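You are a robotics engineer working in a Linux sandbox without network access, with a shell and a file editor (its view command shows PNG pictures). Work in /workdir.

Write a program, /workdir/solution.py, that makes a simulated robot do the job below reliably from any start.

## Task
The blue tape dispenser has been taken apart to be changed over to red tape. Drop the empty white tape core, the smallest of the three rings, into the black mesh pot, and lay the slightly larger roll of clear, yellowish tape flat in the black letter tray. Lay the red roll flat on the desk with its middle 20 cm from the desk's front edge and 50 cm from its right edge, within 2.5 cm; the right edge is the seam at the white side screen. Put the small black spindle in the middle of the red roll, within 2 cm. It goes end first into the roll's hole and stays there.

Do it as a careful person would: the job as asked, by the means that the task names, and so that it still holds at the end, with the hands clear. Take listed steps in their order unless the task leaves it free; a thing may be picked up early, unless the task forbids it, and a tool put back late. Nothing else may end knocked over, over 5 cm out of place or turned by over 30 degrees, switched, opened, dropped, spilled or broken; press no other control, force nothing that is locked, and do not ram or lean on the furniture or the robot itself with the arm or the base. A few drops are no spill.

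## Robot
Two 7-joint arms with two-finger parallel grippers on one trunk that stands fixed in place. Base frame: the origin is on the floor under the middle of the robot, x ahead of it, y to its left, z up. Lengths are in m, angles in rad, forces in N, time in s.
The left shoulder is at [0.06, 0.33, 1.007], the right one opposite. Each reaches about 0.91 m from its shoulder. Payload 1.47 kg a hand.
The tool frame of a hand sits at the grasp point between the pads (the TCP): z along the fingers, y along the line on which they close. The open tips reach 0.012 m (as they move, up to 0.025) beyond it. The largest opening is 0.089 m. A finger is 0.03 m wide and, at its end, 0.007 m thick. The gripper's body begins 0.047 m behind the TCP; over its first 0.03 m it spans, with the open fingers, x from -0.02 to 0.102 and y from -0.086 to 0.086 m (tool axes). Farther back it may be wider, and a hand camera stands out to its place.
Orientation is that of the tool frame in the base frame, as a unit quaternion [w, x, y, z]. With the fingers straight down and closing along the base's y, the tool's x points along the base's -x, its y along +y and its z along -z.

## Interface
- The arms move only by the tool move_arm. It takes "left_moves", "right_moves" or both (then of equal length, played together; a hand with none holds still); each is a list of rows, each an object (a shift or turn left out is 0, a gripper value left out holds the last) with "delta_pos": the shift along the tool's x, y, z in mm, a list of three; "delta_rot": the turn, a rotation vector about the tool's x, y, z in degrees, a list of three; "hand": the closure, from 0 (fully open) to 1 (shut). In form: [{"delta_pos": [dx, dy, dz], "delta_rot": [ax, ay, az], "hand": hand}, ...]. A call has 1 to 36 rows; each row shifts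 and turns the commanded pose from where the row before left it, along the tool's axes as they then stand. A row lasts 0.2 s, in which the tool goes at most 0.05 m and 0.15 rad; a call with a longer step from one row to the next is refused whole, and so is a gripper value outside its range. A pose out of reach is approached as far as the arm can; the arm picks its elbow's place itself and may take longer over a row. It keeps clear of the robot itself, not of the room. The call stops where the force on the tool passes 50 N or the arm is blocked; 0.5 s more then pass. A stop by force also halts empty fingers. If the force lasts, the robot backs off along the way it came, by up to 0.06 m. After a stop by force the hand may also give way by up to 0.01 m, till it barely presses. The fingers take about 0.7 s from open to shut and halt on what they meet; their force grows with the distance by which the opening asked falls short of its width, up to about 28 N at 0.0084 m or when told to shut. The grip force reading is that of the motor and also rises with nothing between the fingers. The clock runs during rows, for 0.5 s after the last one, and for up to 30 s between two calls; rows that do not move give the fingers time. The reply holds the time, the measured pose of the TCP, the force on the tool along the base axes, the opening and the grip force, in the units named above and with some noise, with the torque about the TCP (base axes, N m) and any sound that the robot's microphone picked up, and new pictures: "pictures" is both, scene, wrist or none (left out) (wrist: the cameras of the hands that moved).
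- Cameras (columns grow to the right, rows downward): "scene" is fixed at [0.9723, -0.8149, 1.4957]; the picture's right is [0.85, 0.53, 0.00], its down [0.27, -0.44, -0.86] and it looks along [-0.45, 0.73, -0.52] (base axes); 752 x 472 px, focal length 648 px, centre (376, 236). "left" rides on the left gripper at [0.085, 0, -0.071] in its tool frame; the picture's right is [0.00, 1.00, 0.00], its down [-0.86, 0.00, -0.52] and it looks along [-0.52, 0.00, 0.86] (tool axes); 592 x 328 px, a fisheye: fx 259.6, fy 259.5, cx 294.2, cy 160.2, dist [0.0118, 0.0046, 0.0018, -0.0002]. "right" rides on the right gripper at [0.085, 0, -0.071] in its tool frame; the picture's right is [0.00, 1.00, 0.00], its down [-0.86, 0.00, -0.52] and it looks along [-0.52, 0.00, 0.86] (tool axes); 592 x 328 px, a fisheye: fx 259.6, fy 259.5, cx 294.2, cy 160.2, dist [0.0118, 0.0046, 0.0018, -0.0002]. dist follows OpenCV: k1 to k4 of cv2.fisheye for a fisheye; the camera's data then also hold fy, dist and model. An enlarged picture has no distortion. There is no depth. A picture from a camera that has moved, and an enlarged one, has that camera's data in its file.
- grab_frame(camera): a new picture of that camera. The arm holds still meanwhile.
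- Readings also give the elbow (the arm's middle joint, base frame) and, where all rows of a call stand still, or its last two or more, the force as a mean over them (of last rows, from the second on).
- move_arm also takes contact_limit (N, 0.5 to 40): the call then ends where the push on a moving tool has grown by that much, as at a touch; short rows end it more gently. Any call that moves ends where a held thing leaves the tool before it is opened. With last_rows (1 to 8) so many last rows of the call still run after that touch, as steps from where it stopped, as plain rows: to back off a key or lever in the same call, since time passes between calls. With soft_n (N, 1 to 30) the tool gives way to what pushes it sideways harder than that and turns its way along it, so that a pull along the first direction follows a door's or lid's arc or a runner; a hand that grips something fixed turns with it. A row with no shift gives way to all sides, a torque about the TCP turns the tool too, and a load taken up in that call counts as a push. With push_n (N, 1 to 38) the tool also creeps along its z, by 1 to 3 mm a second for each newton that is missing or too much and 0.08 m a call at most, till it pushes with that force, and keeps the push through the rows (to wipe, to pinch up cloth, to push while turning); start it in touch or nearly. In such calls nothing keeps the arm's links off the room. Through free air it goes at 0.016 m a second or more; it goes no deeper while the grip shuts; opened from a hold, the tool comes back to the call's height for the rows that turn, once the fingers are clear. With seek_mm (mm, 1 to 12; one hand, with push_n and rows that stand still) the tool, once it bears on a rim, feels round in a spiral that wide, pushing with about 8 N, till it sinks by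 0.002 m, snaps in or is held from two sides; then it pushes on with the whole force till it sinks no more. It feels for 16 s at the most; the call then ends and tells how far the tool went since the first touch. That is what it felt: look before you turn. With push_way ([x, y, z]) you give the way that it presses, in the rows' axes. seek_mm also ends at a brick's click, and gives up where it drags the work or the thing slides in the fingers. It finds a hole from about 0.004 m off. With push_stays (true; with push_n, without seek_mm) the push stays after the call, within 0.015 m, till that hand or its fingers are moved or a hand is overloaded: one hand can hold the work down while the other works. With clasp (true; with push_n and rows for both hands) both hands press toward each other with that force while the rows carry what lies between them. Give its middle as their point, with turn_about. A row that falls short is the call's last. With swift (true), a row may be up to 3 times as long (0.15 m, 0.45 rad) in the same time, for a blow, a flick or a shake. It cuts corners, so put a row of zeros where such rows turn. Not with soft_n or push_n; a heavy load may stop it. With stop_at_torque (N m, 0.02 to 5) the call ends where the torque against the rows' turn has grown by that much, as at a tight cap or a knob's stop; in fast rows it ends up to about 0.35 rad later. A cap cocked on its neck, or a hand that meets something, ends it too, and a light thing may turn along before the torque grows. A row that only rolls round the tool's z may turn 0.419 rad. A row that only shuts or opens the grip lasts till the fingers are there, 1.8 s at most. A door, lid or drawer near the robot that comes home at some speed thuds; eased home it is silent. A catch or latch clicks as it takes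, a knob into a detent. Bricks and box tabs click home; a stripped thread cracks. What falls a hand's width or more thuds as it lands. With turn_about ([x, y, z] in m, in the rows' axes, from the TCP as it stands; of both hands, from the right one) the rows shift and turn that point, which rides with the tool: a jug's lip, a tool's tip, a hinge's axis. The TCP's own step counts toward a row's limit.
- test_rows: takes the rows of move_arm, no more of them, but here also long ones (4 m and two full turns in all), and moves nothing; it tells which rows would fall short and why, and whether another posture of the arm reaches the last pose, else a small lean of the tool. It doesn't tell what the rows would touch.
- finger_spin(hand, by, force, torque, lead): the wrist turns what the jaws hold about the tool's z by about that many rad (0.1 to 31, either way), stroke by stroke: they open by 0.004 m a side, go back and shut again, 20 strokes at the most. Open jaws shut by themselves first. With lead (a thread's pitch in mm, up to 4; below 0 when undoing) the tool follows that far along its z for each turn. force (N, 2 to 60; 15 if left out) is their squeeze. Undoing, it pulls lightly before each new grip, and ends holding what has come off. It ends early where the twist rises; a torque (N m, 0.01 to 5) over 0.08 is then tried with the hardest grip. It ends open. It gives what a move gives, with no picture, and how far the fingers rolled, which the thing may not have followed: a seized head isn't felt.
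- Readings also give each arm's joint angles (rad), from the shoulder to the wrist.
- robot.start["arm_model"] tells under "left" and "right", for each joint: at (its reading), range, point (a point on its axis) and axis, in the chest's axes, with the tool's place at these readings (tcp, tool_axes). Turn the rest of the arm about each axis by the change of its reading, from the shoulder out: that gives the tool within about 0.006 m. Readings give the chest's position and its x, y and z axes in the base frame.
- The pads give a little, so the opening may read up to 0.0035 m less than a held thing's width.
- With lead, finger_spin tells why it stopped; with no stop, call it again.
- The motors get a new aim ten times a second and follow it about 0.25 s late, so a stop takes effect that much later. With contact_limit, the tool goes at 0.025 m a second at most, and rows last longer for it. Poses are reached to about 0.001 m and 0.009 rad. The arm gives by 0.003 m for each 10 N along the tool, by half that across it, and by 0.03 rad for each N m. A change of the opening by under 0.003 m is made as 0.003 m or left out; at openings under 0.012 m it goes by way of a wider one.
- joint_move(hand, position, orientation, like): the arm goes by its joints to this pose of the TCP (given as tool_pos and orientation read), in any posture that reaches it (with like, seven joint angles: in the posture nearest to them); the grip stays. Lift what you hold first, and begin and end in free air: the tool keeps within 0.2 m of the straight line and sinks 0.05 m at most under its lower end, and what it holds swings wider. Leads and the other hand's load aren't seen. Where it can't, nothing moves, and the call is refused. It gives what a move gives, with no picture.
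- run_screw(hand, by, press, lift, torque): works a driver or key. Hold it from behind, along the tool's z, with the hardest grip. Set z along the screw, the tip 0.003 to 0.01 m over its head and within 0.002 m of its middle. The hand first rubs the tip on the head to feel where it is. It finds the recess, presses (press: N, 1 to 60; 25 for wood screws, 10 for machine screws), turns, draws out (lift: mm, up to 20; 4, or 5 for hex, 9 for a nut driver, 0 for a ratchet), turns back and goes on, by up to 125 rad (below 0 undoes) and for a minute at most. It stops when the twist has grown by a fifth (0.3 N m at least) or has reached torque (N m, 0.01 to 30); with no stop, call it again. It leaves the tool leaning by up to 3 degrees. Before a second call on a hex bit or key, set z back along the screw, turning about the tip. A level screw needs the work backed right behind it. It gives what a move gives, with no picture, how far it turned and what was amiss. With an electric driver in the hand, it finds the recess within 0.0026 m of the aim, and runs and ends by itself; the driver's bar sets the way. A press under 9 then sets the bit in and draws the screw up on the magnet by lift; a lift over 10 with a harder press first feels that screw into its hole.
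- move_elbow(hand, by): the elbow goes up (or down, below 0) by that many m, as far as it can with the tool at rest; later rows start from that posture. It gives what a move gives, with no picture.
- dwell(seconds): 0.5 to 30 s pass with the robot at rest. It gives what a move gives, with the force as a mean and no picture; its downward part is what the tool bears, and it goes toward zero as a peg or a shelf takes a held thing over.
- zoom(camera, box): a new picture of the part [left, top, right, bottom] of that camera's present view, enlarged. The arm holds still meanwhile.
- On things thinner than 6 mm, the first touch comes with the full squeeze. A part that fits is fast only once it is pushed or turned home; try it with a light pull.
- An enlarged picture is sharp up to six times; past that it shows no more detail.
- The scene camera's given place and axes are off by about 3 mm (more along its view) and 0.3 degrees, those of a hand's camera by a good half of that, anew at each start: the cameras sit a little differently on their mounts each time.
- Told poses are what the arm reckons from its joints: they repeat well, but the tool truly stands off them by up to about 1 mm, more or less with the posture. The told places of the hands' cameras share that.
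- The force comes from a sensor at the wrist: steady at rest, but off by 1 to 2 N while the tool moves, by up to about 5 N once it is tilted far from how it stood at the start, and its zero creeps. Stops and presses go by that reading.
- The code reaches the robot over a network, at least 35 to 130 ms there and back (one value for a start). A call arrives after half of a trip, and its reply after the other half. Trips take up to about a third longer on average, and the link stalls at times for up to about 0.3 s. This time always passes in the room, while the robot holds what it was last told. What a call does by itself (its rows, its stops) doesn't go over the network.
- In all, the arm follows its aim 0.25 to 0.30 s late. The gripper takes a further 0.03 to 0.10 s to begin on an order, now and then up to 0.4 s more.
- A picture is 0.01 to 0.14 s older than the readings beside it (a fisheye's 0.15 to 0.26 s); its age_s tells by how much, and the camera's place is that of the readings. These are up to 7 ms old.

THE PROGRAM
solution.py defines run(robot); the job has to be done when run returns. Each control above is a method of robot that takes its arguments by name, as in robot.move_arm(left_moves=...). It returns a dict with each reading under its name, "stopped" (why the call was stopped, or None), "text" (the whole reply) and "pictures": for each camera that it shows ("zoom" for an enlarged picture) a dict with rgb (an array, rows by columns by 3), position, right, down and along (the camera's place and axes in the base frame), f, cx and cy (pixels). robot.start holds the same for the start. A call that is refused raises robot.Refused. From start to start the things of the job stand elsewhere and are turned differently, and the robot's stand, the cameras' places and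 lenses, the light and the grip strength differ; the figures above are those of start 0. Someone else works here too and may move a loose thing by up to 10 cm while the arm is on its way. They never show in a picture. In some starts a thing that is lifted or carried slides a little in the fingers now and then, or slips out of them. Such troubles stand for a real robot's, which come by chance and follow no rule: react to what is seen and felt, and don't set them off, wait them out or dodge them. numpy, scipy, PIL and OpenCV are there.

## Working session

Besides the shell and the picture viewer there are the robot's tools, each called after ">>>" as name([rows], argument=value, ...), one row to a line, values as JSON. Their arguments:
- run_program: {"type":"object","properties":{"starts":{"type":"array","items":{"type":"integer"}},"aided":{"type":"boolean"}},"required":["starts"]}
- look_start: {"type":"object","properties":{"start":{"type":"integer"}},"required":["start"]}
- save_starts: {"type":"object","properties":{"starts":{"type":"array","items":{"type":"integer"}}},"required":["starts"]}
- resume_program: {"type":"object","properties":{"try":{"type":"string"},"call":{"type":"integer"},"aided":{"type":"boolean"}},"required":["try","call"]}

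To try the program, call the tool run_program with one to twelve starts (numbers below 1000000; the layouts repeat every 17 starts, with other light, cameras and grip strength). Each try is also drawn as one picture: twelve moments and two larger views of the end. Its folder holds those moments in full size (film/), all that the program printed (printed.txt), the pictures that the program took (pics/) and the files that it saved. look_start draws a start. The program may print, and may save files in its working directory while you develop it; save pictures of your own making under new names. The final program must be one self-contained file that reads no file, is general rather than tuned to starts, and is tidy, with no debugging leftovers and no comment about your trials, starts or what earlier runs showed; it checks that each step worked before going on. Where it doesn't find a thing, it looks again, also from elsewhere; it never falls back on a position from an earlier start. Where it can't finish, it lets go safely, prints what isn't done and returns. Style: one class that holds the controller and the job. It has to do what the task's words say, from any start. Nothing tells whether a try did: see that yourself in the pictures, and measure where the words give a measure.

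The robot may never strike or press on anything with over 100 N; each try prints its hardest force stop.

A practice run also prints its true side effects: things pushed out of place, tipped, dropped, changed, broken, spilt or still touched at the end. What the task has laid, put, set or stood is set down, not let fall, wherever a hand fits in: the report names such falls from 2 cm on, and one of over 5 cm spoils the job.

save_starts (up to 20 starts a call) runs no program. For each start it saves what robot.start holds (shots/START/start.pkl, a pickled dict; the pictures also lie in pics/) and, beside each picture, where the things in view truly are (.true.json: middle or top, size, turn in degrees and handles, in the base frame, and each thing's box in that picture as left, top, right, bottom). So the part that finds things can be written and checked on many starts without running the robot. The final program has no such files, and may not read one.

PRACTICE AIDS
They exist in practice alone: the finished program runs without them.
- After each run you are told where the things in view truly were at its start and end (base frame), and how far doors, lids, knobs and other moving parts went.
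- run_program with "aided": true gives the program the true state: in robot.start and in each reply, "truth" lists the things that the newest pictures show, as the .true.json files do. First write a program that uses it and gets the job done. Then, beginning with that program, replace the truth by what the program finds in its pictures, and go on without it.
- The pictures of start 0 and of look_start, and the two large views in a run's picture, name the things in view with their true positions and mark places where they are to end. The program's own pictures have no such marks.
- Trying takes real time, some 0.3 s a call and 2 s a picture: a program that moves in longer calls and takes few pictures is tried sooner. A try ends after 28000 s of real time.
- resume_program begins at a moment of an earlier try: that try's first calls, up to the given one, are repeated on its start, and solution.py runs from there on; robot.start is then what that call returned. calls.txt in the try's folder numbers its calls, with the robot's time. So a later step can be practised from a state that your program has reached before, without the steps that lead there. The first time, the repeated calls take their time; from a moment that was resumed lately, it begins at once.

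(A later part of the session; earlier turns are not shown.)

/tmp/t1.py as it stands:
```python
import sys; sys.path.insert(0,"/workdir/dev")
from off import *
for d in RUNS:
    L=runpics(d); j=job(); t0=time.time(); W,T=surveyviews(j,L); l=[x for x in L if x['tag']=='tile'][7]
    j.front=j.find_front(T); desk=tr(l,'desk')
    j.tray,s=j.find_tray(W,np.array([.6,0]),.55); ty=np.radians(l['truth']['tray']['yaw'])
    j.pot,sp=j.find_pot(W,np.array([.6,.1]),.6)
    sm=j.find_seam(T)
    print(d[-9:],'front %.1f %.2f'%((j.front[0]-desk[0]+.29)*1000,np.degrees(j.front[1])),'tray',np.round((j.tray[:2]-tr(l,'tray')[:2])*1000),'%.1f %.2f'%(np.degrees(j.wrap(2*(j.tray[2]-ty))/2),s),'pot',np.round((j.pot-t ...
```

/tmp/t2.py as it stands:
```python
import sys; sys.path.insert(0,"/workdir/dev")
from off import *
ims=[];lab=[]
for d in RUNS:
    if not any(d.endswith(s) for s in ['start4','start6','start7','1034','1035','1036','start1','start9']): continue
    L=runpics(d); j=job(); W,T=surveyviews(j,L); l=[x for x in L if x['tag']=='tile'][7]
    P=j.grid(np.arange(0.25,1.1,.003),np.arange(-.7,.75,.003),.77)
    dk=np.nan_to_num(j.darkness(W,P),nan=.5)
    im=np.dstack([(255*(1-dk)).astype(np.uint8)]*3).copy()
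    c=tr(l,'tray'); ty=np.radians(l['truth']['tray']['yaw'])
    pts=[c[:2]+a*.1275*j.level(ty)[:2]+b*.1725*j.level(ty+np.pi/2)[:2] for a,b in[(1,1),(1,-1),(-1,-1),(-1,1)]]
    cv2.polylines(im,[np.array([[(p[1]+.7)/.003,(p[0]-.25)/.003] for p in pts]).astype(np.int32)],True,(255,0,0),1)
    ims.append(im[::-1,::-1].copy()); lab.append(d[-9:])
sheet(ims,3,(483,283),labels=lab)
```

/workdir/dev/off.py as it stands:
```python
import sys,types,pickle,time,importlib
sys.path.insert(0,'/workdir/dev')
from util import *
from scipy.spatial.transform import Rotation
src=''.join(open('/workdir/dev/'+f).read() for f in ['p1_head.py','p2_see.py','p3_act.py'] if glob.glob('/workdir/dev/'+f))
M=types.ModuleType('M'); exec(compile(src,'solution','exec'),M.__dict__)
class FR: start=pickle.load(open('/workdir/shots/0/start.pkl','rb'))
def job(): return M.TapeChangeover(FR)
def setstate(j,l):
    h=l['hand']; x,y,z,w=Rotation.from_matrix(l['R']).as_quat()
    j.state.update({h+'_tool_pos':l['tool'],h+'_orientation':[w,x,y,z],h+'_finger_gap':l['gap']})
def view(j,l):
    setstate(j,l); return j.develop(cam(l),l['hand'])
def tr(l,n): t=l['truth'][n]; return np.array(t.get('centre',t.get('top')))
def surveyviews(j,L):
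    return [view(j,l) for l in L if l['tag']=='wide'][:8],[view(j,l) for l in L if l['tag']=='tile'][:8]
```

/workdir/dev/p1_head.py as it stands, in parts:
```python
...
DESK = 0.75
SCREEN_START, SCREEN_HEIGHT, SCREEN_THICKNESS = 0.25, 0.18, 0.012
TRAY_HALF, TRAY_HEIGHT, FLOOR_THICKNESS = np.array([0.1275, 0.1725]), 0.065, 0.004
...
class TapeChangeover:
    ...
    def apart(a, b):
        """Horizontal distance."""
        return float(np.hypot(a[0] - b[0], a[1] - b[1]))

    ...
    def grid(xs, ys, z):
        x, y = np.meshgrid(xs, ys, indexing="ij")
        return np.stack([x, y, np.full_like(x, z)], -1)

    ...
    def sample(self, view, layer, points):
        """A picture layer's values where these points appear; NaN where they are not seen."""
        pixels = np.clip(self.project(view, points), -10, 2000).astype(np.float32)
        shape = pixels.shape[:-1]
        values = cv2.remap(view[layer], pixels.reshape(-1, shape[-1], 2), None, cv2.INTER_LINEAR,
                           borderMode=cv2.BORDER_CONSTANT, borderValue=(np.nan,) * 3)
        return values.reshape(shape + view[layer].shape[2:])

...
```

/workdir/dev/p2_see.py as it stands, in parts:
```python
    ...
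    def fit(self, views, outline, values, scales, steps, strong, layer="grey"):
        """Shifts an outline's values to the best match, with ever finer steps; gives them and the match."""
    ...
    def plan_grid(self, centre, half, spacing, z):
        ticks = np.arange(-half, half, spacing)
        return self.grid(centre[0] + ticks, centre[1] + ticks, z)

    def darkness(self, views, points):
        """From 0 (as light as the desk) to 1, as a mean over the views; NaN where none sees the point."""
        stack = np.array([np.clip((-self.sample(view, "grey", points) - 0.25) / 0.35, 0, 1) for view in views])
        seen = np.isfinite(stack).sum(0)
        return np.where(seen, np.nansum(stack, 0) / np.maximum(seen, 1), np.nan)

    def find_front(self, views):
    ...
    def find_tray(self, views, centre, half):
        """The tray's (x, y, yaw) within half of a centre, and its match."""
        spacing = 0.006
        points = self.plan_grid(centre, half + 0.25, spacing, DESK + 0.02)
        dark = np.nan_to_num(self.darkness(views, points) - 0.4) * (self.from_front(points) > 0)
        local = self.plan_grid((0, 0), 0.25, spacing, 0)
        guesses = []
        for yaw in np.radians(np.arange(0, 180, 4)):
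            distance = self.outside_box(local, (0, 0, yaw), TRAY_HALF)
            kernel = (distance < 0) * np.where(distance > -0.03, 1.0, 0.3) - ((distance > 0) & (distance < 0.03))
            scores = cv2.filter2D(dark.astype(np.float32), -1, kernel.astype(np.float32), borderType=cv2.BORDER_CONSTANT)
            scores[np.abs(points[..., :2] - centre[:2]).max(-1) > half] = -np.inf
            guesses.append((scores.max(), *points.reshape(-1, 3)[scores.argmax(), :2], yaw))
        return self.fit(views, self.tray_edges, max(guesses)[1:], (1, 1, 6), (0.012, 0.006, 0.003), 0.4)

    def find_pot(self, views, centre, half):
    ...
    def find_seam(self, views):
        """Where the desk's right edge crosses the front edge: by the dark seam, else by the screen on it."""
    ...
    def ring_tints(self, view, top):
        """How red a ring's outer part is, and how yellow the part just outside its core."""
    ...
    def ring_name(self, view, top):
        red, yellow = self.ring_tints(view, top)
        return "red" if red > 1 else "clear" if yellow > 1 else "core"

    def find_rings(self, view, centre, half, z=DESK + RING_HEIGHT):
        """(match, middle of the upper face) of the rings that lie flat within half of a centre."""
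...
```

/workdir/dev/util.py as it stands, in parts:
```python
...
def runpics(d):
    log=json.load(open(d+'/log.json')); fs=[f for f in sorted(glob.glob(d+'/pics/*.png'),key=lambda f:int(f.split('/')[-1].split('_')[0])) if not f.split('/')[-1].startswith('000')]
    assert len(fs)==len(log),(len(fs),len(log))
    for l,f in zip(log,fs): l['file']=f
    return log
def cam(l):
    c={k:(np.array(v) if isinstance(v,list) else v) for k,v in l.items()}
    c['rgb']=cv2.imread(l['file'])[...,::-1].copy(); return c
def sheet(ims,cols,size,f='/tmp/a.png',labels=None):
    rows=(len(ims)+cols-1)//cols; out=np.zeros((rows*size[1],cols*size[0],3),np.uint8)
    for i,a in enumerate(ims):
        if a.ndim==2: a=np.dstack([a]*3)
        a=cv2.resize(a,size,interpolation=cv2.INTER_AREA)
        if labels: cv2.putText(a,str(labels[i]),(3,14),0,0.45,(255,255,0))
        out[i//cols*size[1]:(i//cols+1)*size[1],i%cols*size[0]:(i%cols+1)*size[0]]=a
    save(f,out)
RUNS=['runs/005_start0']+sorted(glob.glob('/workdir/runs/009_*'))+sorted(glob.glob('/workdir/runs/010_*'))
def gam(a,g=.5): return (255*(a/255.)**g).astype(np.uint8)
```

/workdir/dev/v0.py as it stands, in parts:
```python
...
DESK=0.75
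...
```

View /tmp/a.png

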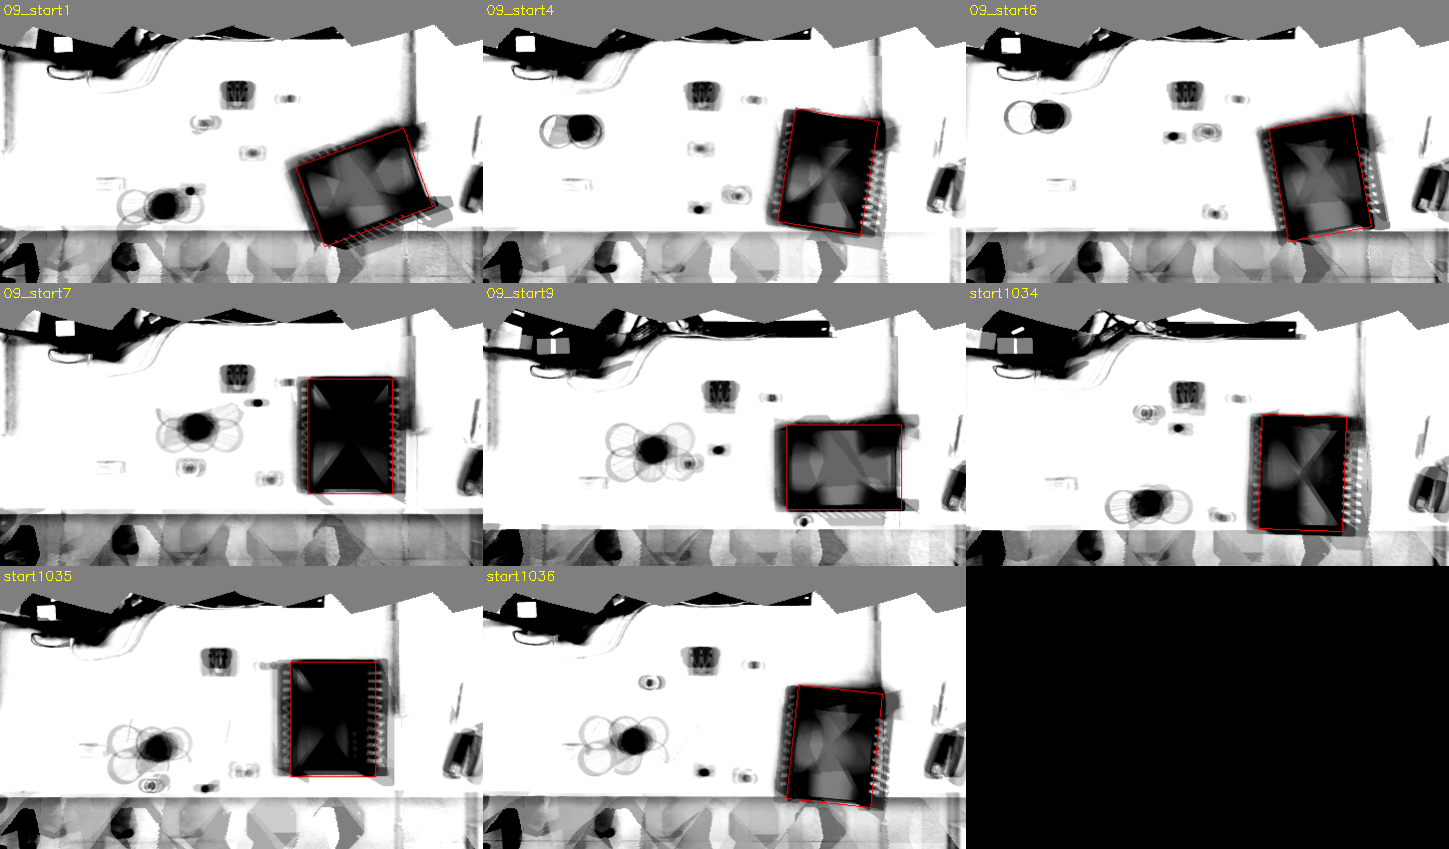

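```bash
cd /workdir; python3 - <<'E'
import re
s=open('dev/p2_see.py').read()
s=s.replace('''        """From 0 (as light as the desk) to 1, as a mean over the views; NaN where none sees the point."""
        stack = np.array([np.clip((-self.sample(view, "grey", points) - 0.25) / 0.35, 0, 1) for view in views])
        seen = np.isfinite(stack).sum(0)
        return np.where(seen, np.nansum(stack, 0) / np.maximum(seen, 1), np.nan)
''','''        """From 0 (as light as the desk) to 1, in the view that shows it lightest; NaN where none does."""
        return np.clip((-np.fmax.reduce([self.sample(view, "grey", points) for view in views]) - 0.15) / 0.3, 0, 1)
''')
s=s.replace('''        points = self.plan_grid(centre, half + 0.25, spacing, DESK + 0.02)
''','''        points = self.plan_grid(centre, half + 0.25, spacing, DESK + FLOOR_THICKNESS)
''')
s=s.replace('''        return self.fit(views, self.tray_edges, max(guesses)[1:], (1, 1, 6), (0.012, 0.006, 0.003), 0.4)
''','''        scores = np.array(guesses)[:, 0]
        best = np.flatnonzero(scores == ndimage.maximum_filter1d(scores, 11, mode="wrap"))
        return max((self.fit(views, self.tray_edges, guesses[i][1:], (1, 1, 6), (0.012, 0.006, 0.003), 0.4)
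                    for i in sorted(best, key=lambda i: -scores[i])[:3]), key=lambda fit: fit[1])
''')
open('dev/p2_see.py','w').write(s)
E
timeout 550 python3 /tmp/t1.py; python3 /tmp/t2.py
```

```text
05_start0 front 0.0 0.00 tray [4. 0.] 0.4 0.67 pot [1. 2.] 0.41 seam -3 t 2.1
09_start1 front 2.0 0.00 tray [496. 887.] -36.5 0.22 pot [1. 2.] 0.44 seam -3 t 2.8
09_start2 front -0.0 -0.50 tray [-0.  2.] -0.1 0.72 pot [ 2. -4.] 0.37 seam 3 t 2.0
09_start3 front 0.0 0.00 tray [-4. -1.] 0.4 0.67 pot [1. 2.] 0.55 seam 2 t 2.3
09_start4 front 0.0 0.00 tray [2. 0.] 0.8 0.76 pot [1. 2.] 0.51 seam -1 t 1.8
09_start5 front -2.0 -0.25 tray [474. 864.] 7.4 0.17 pot [-0.  1.] 0.45 seam 1 t 2.2
09_start6 front 0.0 0.00 tray [-5. -4.] 0.1 0.58 pot [-0. -1.] 0.32 seam -2 t 1.9
09_start7 front 2.0 0.00 tray [1. 1.] -0.3 0.74 pot [ 1. -2.] 0.49 seam 0 t 1.9
09_start9 front 2.0 0.00 tray [ 47. -36.] -89.5 0.31 pot [2. 1.] 0.49 seam None t 2.4
start1028 front 2.0 0.00 tray [ 1. -0.] -0.2 0.71 pot [ 2. -2.] 0.39 seam -1 t 1.8
start1030 front 0.0 0.00 tray [-1. -3.] 0.2 0.58 pot [ 2. -5.] 0.45 seam 0 t 1.8
start1031 front 2.0 0.00 tray [3. 0.] -0.1 0.83 pot [1. 0.] 0.41 seam 0 t 1.8
start1032 front 2.0 0.25 tray [-0.  1.] -0.1 0.71 pot [ 0. -3.] 0.39 seam -1 t 1.7
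start1033 front 2.0 0.00 tray [ 3. -1.] 0.1 0.81 pot [1. 0.] 0.53 seam -1 t 2.2
start1034 front 0.0 0.00 tray [-2. -1.] 0.4 0.72 pot [-0.  2.] 0.41 seam -1 t 1.7
start1035 front 0.0 0.00 tray [1. 8.] -0.0 0.56 pot [-3.  1.] 0.35 seam -1 t 1.7
start1036 front 2.0 -0.25 tray [12.  2.] 0.2 0.63 pot [2. 3.] 0.38 seam 5 t 2.1
```

View /tmp/a.png

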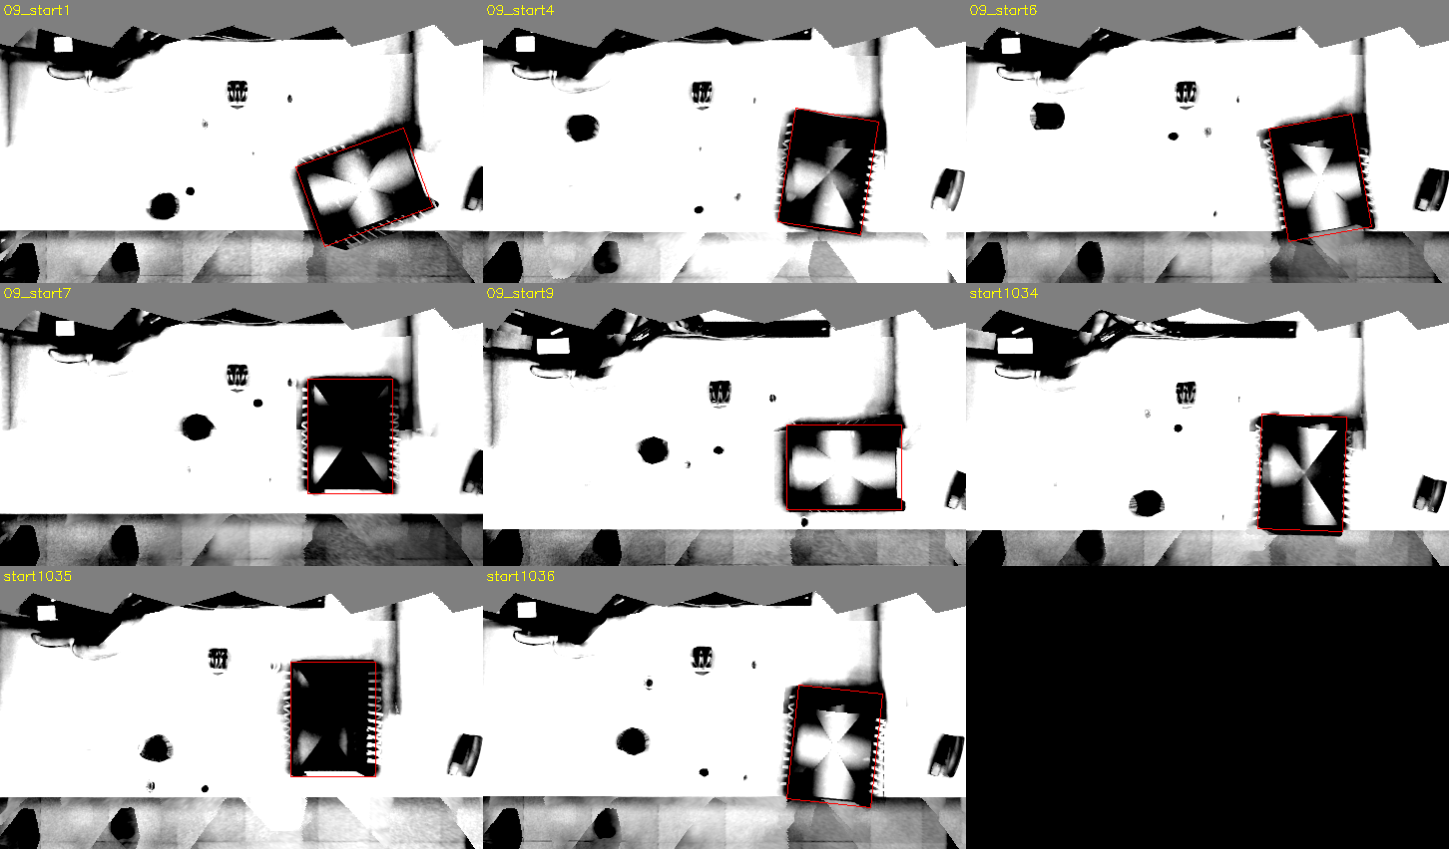

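```bash
cd /workdir; python3 - <<'E'
s=open('dev/p2_see.py').read()
s=s.replace('''        """From 0 (as light as the desk) to 1, in the view that shows it lightest; NaN where none does."""
        return np.clip((-np.fmax.reduce([self.sample(view, "grey", points) for view in views]) - 0.15) / 0.3, 0, 1)
''','''        """From 0 (as light as the desk) to 1, weighted towards the lightest view; NaN where none sees it."""
        stack = np.array([np.clip((-self.sample(view, "grey", points) - 0.2) / 0.3, 0, 1) for view in views])
        mean = np.nansum(stack, 0) / np.maximum(np.isfinite(stack).sum(0), 1)
        return 0.7 * mean + 0.3 * np.fmin.reduce(stack)
''')
s=s.replace('''        scores = np.array(guesses)[:, 0]
        best = np.flatnonzero(scores == ndimage.maximum_filter1d(scores, 11, mode="wrap"))
        return max((self.fit(views, self.tray_edges, guesses[i][1:], (1, 1, 6), (0.012, 0.006, 0.003), 0.4)
                    for i in sorted(best, key=lambda i: -scores[i])[:3]), key=lambda fit: fit[1])
''','''        best = int(np.argmax([guess[0] for guess in guesses]))
        return max((self.fit(views, self.tray_edges, guesses[i][1:], (1, 1, 6), (0.024, 0.012, 0.006, 0.003), 0.4)
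                    for i in (best, best - len(guesses) // 2)), key=lambda fit: fit[1])
''')
s=s.replace("np.radians(np.arange(0, 180, 4))","np.radians(np.arange(0, 180, 5))")
open('dev/p2_see.py','w').write(s)
E
timeout 550 python3 /tmp/t1.py; cat > /tmp/t3.py <<'E'
import sys; sys.path.insert(0,"/workdir/dev")
from off import *
ims=[];lab=[]
for d in RUNS:
    if not any(d.endswith(s) for s in ['start1','start9','1036']): continue
    L=runpics(d)
    for tag in('wide','tile'):
        for i in(4,5):
            ims.append(cam([l for l in L if l['tag']==tag][i])['rgb']); lab.append(d[-9:]+tag)
sheet(ims,4,(400,330),labels=lab)
E
python3 /tmp/t3.py
```

```text
05_start0 front 0.0 0.00 tray [4. 1.] 0.3 0.67 pot [1. 2.] 0.41 seam -3 t 2.6
09_start1 front 2.0 0.00 tray [ 1. -1.] -0.3 0.68 pot [2. 2.] 0.44 seam None t 2.1
09_start2 front -0.0 -0.50 tray [-0.  2.] -0.1 0.72 pot [ 2. -4.] 0.37 seam 3 t 1.9
09_start3 front 0.0 0.00 tray [-4. -1.] 0.3 0.67 pot [1. 2.] 0.55 seam 2 t 2.0
09_start4 front 0.0 0.00 tray [2. 0.] 0.6 0.76 pot [1. 2.] 0.51 seam -1 t 2.1
09_start5 front -2.0 -0.25 tray [-0.  3.] 0.3 0.71 pot [-0.  1.] 0.45 seam 1 t 2.2
09_start6 front 0.0 0.00 tray [ 1. -2.] 0.8 0.60 pot [-0. -1.] 0.32 seam -2 t 2.6
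09_start7 front 2.0 0.00 tray [1. 0.] -0.3 0.74 pot [ 1. -2.] 0.49 seam 0 t 2.5
09_start9 front 2.0 0.00 tray [ 0. -5.] 0.4 0.62 pot [2. 1.] 0.49 seam None t 2.2
start1028 front 2.0 0.00 tray [ 1. -0.] -0.1 0.71 pot [ 2. -2.] 0.39 seam -1 t 1.9
start1030 front 0.0 0.00 tray [-1. -3.] 0.2 0.58 pot [ 2. -5.] 0.44 seam 0 t 1.9
start1031 front 2.0 0.00 tray [3. 0.] -0.1 0.83 pot [1. 0.] 0.41 seam 0 t 2.1
start1032 front 2.0 0.25 tray [-1.  1.] 0.0 0.70 pot [ 0. -4.] 0.39 seam -1 t 2.0
start1033 front 2.0 0.00 tray [ 3. -1.] 0.1 0.81 pot [1. 0.] 0.53 seam -1 t 2.2
start1034 front 0.0 0.00 tray [-2. -1.] 0.3 0.72 pot [-0.  2.] 0.41 seam -1 t 1.9
start1035 front 0.0 0.00 tray [1. 8.] -0.1 0.56 pot [-3.  2.] 0.35 seam -1 t 1.9
start1036 front 2.0 -0.25 tray [12.  2.] 0.3 0.63 pot [2. 3.] 0.38 seam 5 t 2.3
```

View /tmp/a.png

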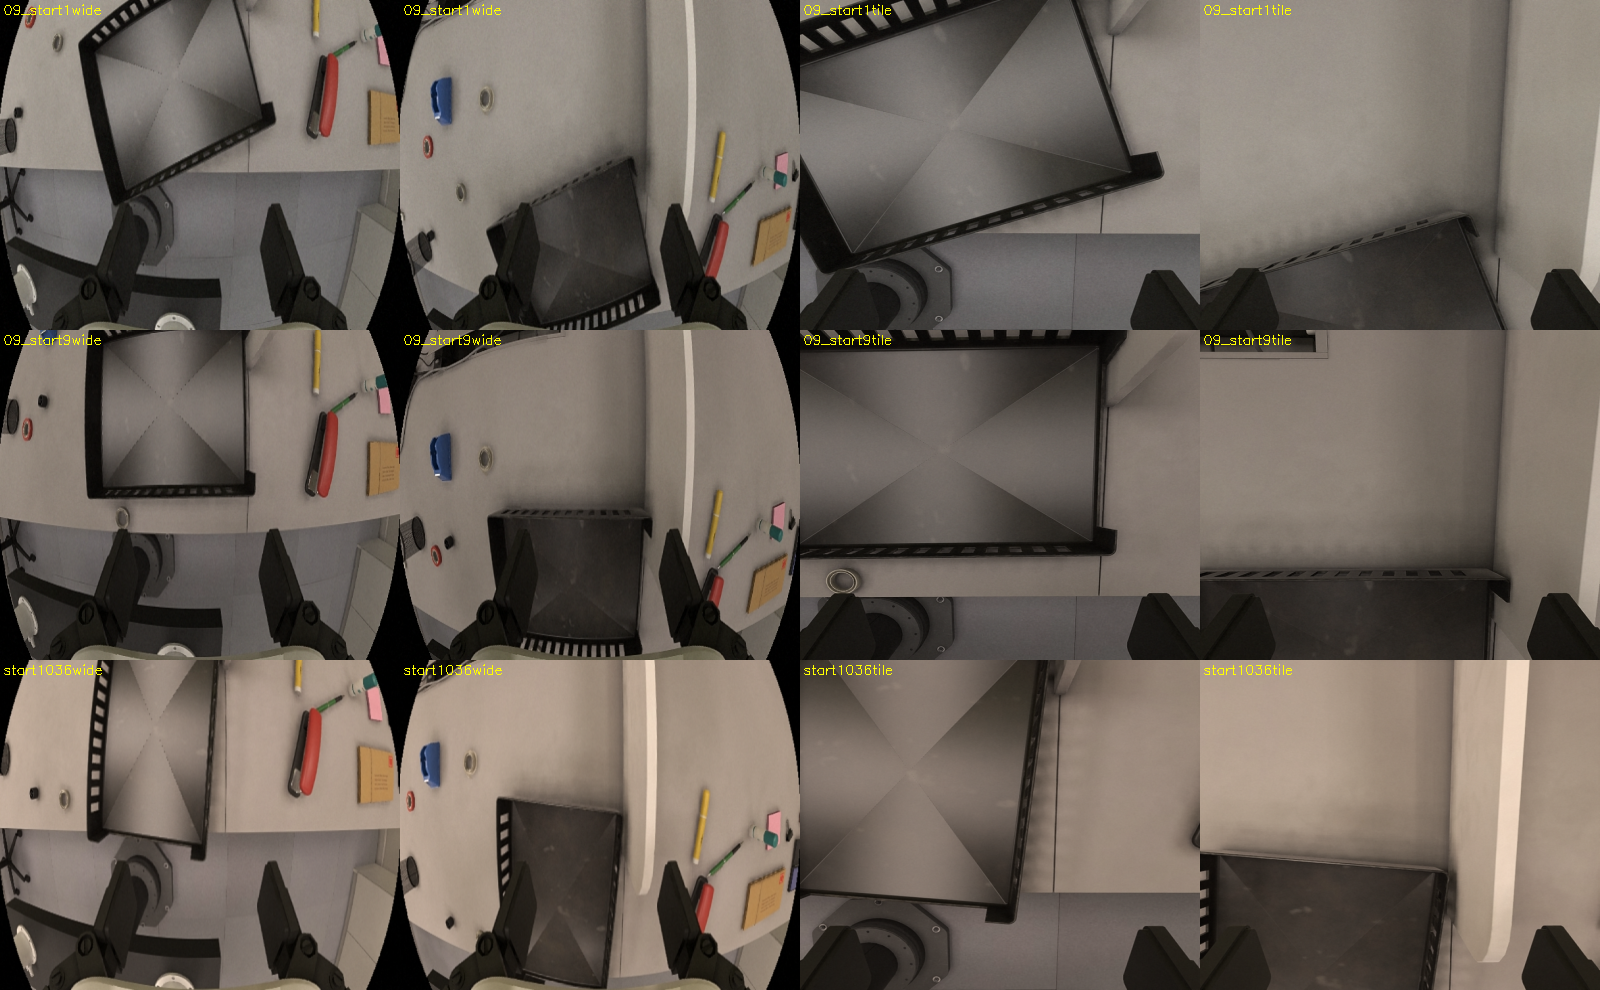

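```bash
cd /workdir; cat > /tmp/t4.py <<'E'
import sys; sys.path.insert(0,"/workdir/dev")
from off import *
for d in RUNS[::2]:
    L=runpics(d); j=job(); W,T=surveyviews(j,L); l=[x for x in L if x['tag']=='tile'][7]
    desk=tr(l,'desk'); sy=desk[1]-.54; fx=desk[0]-.29
    out=[]
    for v in (W[5],W[6]):
        ys=np.arange(-.1,.1,.0005)+sy
        P=j.grid(np.arange(fx+.33,fx+.45,.005),ys,.93)
        g=np.nanmean(j.sample(v,'grey',P),0)
        k=np.nanargmax(np.nan_to_num(g,nan=-9)); dg=np.nan_to_num(np.gradient(g))
        lo=max(k-50,0)+np.argmax(dg[max(k-50,0):k+1]); hi=k+np.argmin(dg[k:k+50])
        out.append((v['position'],ys[lo],ys[hi],g[k]))
    # intersect
    res=[]
    for e in(1,2):
        (p,a),(q,b)=[(o[0],o[e]) for o in out]
        ta=(a-p[1])/(.93-p[2]); tb=(b-q[1])/(.93-q[2])
        z=(q[1]-p[1]+ta*p[2]-tb*q[2])/(ta-tb); res.append((round(p[1]+ta*(z-p[2])-sy,4),round(z-.75,4)))
    print(d[-9:],round(sy,2),res,[round(float(o[3]),2) for o in out])
E
python3 /tmp/t4.py; cat > /tmp/t5.py <<'E'
import sys; sys.path.insert(0,"/workdir/dev")
from off import *
ims=[]
for s in ['009_start3','010_start1036','009_start7','010_start1030']:
    L=runpics('runs/'+s); ims.append(cam(L[0])['rgb'])
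sheet(ims,2,(752,472))
E
python3 /tmp/t5.py
```

```text
05_start0 -0.46 [(np.float64(-0.0171), np.float64(0.1607)), (np.float64(-0.0044), np.float64(0.1591))] [0.37, 0.01]
09_start2 -0.46 [(np.float64(-0.0021), np.float64(0.1971)), (np.float64(0.0066), np.float64(0.1892))] [0.31, 0.19]
09_start4 -0.46 [(np.float64(-0.0051), np.float64(0.1886)), (np.float64(0.004), np.float64(0.18))] [0.37, 0.09]
09_start6 -0.46 [(np.float64(-0.0118), np.float64(0.1734)), (np.float64(0.0026), np.float64(0.1803))] [0.32, 0.05]
09_start9 -0.51 [(np.float64(-0.047), np.float64(0.1162)), (np.float64(-0.0404), np.float64(0.0994))] [0.34, 0.02]
start1030 -0.41 [(np.float64(-0.0053), np.float64(0.1826)), (np.float64(0.007), np.float64(0.1826))] [0.36, 0.34]
start1032 -0.41 [(np.float64(-0.004), np.float64(0.1862)), (np.float64(0.009), np.float64(0.1868))] [0.27, 0.28]
start1034 -0.46 [(np.float64(-0.0027), np.float64(0.1957)), (np.float64(0.0051), np.float64(0.1839))] [0.32, 0.32]
start1036 -0.46 [(np.float64(-0.0024), np.float64(0.1907)), (np.float64(0.0072), np.float64(0.1826))] [0.28, 0.03]/tmp/t4.py:10: RuntimeWarning: Mean of empty slice
  g=np.nanmean(j.sample(v,'grey',P),0)
```

View /tmp/a.png

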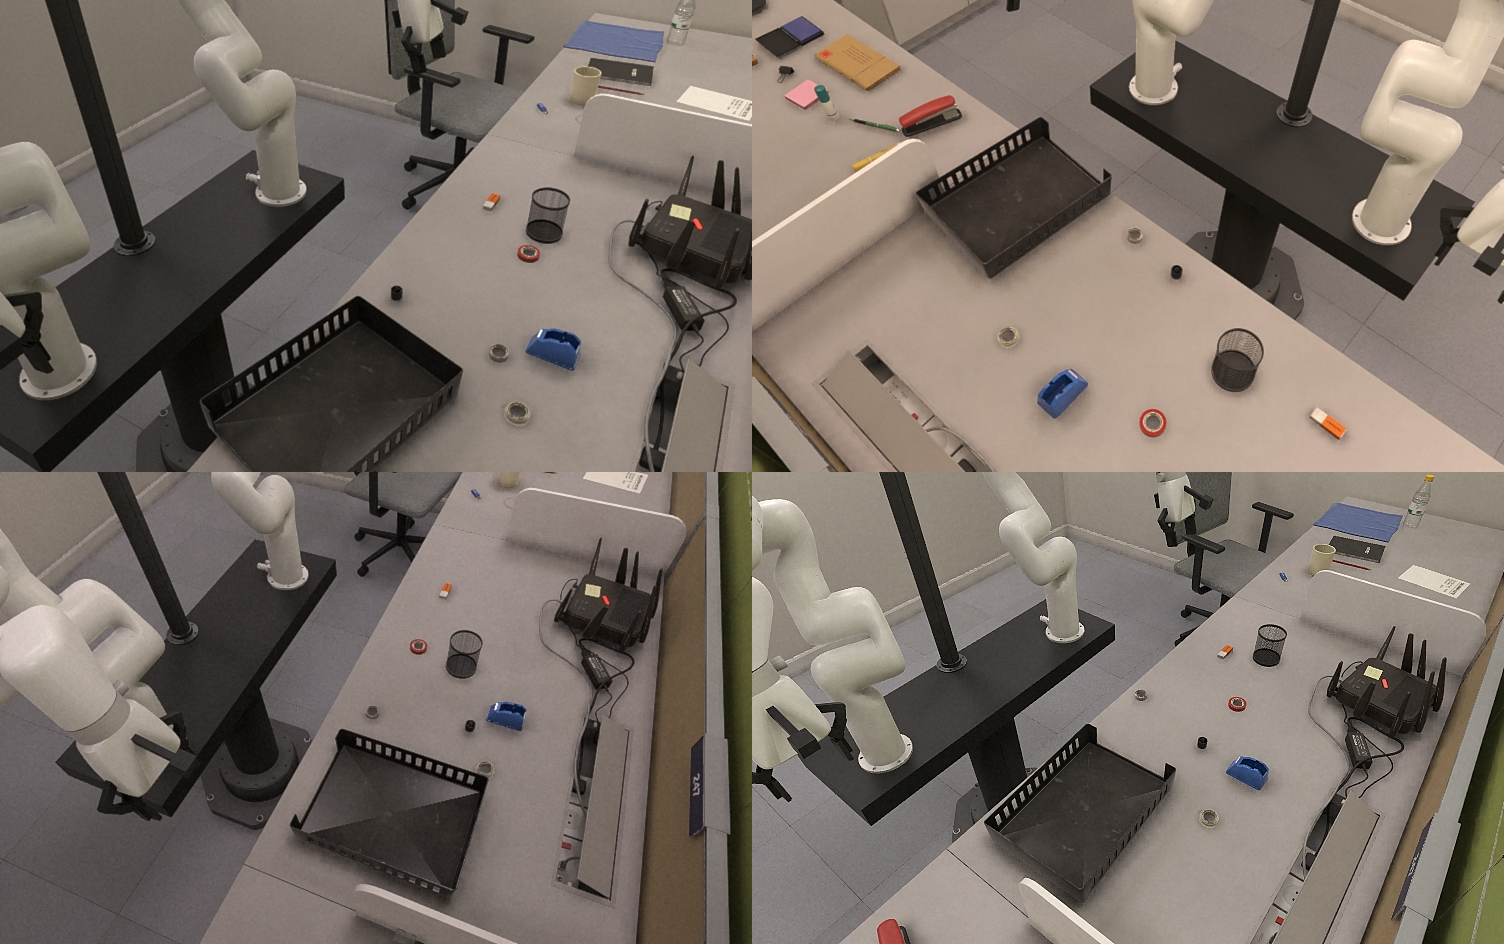

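```bash
cd /workdir; sed -i 's/SCREEN_THICKNESS = 0.25, 0.18, 0.012/SCREEN_THICKNESS = 0.25, 0.185, 0.012/' dev/p1_head.py
cat > /tmp/t6.py <<'E'
import sys; sys.path.insert(0,"/workdir/dev")
from off import *
for d in RUNS:
    L=runpics(d); j=job(); W,T=surveyviews(j,L); l=[x for x in L if x['tag']=='tile'][7]
    desk=tr(l,'desk'); j.front=(desk[0]-.29,0); j.tray=np.array([*tr(l,'tray')[:2],np.radians(l['truth']['tray']['yaw'])])
    sm=j.find_seam(W+T); t0=time.time()
    out=[]
    for v in T:
        for s,top in j.find_rings(v,v['position'],.22):
            n=min(M.RINGS,key=lambda n:j.apart(tr(l,n),top)); e=(top-tr(l,n)-[0,0,.006])*1000
            r,y=j.ring_tints(v,top)
            out.append('%s%s %.2f e%.0f,%.0f r%.1f y%.1f'%(n if np.hypot(*e[:2])<15 else 'FALSE','' if j.ring_name(v,top)==n else '!!',s,np.hypot(*e[:2]),e[2],r,y))
    print(d[-9:],'seam',sm and round((sm-desk[1]+.54)*1000),' | '.join(sorted(out)),'t %.1f'%(time.time()-t0))
E
timeout 550 python3 /tmp/t6.py
```

```text
05_start0 seam -3 clear 0.88 e3,2 r0.0 y1.4 | core 0.90 e3,0 r-0.0 y-0.1 | core 0.96 e2,-1 r-0.0 y-0.0 | red 0.90 e1,-2 r5.5 y3.1 | red 0.93 e3,-0 r5.4 y4.6 t 2.6
09_start1 seam -2 clear 0.90 e2,2 r0.1 y1.5 | core 0.77 e3,1 r0.0 y-0.0 | core 0.88 e2,0 r0.1 y-0.0 | core 0.92 e2,0 r0.0 y0.1 | red 0.83 e1,-1 r5.0 y2.9 t 1.9
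09_start2 seam -1 clear 0.91 e2,6 r0.0 y1.5 | core 0.92 e4,0 r-0.0 y0.1 | core 0.93 e2,4 r0.0 y-0.1 | red 0.52 e4,-0 r2.4 y-0.8 | red 0.86 e4,-0 r5.2 y2.7 t 2.0
09_start3 seam 2 clear 0.85 e3,-1 r0.0 y1.5 | core 0.77 e2,2 r-0.0 y-0.1 | core 0.81 e3,-0 r-0.0 y0.0 | red 0.78 e2,1 r5.1 y3.3 | red 0.82 e1,0 r5.1 y3.3 | red 0.84 e3,-0 r4.9 y6.4 | red 0.91 e1,-0 r4.8 y6.6 t 1.7
09_start4 seam 0 clear 0.67 e1,1 r0.0 y1.3 | core 0.62 e2,0 r0.0 y-0.1 | core 0.82 e3,0 r-0.0 y0.0 | core 0.87 e2,-0 r-0.0 y0.0 | core 0.87 e3,-0 r0.0 y-0.0 | red 0.69 e2,0 r4.6 y2.0 | red!! 0.93 e2,0 r0.0 y0.0 t 2.0
09_start5 seam -1 clear 0.84 e2,5 r0.0 y1.4 | core 0.91 e1,-3 r0.0 y-0.1 | red 0.90 e4,0 r5.1 y2.5 | red 0.94 e2,2 r5.2 y2.9 t 2.0
09_start6 seam -2 clear 0.87 e1,4 r0.0 y1.4 | core 0.83 e1,0 r0.0 y-0.1 | core 0.91 e1,3 r-0.0 y0.0 | red 0.85 e2,-2 r5.3 y3.2 | red 0.93 e1,1 r5.2 y3.4 t 2.3
09_start7 seam 0 clear 0.85 e1,-0 r-0.0 y1.4 | core 0.91 e1,-1 r-0.0 y-0.2 | red 0.44 e2,-2 r2.7 y-0.5 t 2.0
09_start9 seam 1 clear 0.92 e3,1 r0.0 y1.5 | core 0.82 e2,-1 r0.1 y0.0 | core 0.90 e3,0 r0.0 y0.0 | red 0.67 e2,1 r3.1 y0.2 | red 0.83 e2,-0 r5.3 y2.6 t 1.8
start1028 seam -1 clear 0.86 e3,3 r0.0 y1.3 | core 0.77 e1,0 r-0.0 y-0.0 | core 0.91 e2,1 r-0.0 y-0.0 | red 0.57 e0,0 r2.3 y-0.0 | red 0.69 e1,-3 r2.8 y-0.5 | red 0.71 e1,-0 r5.1 y2.4 t 2.4
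start1030 seam 1 clear 0.93 e1,-3 r0.1 y1.6 | core 0.94 e1,-1 r0.0 y0.0 | red 0.90 e2,-1 r5.1 y2.9 | red 0.93 e2,-2 r5.3 y3.2 | red 0.95 e1,-1 r5.0 y6.1 | red 0.95 e2,-0 r4.8 y6.3 t 2.4
start1031 seam 0 clear 0.82 e2,3 r0.0 y1.6 | clear!! 0.92 e3,0 r0.0 y0.0 | core 0.94 e1,-2 r0.0 y0.2 | red 0.90 e3,0 r5.3 y3.4 | red 0.96 e1,-3 r5.4 y4.0 t 2.3
start1032 seam 2 clear 0.93 e3,1 r-0.0 y1.4 | core 0.86 e1,1 r-0.0 y-0.0 | core 0.86 e2,-2 r0.0 y-0.1 | red 0.92 e2,-1 r5.1 y2.4 t 2.0
start1033 seam -1 clear 0.93 e2,2 r0.1 y1.4 | core 0.94 e2,0 r0.0 y-0.0 | core 0.95 e2,0 r0.1 y0.1 | red 0.85 e0,-2 r5.4 y3.2 | red 0.87 e1,-0 r4.9 y3.0 t 1.9
start1034 seam -1 clear 0.90 e2,-1 r0.0 y1.3 | core 0.83 e1,0 r0.1 y0.1 | core 0.94 e2,-3 r0.0 y-0.1 | red 0.90 e1,3 r5.2 y2.8 t 1.8
start1035 seam 0 clear 0.69 e1,2 r0.0 y1.4 | core 0.80 e1,1 r0.0 y0.0 | core 0.88 e4,-9 r-0.0 y0.1 | red 0.87 e2,-11 r5.4 y3.3 | red 0.95 e4,-9 r5.4 y3.1 t 1.7
start1036 seam 3 clear 0.87 e3,3 r0.0 y1.3 | core 0.93 e4,1 r0.1 y-0.0 | red 0.93 e3,-2 r5.1 y2.8 t 1.6
```

```bash
cd /workdir; cat > /tmp/t7.py <<'E'
import sys; sys.path.insert(0,"/workdir/dev")
from off import *
ims=[];lab=[]
for d in RUNS[:12:3]:
    L=runpics(d); j=job()
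    for tag in('hover spindle','near spindle','held spindle','done spindle'):
        l=[x for x in L if x['tag']==tag][-1]; v=view(j,l); im=gam(v['rgb'],.6).copy()
        im[np.isnan(v['grey'])]//=2; 
        c=tr(l,'spindle')
        ims.append(im); lab.append(d[-9:]+tag)
sheet(ims,4,(400,400),labels=lab)
print(l['truth']['spindle'])
E
python3 /tmp/t7.py
```

```text
{'name': 'tape spindle', 'centre': [0.602, 0.037, 0.765], 'size': [0.026, 0.024, 0.03], 'yaw': 140.0, 'tilt': 1, 'foot_top_z': [0.75, 0.78]}
```

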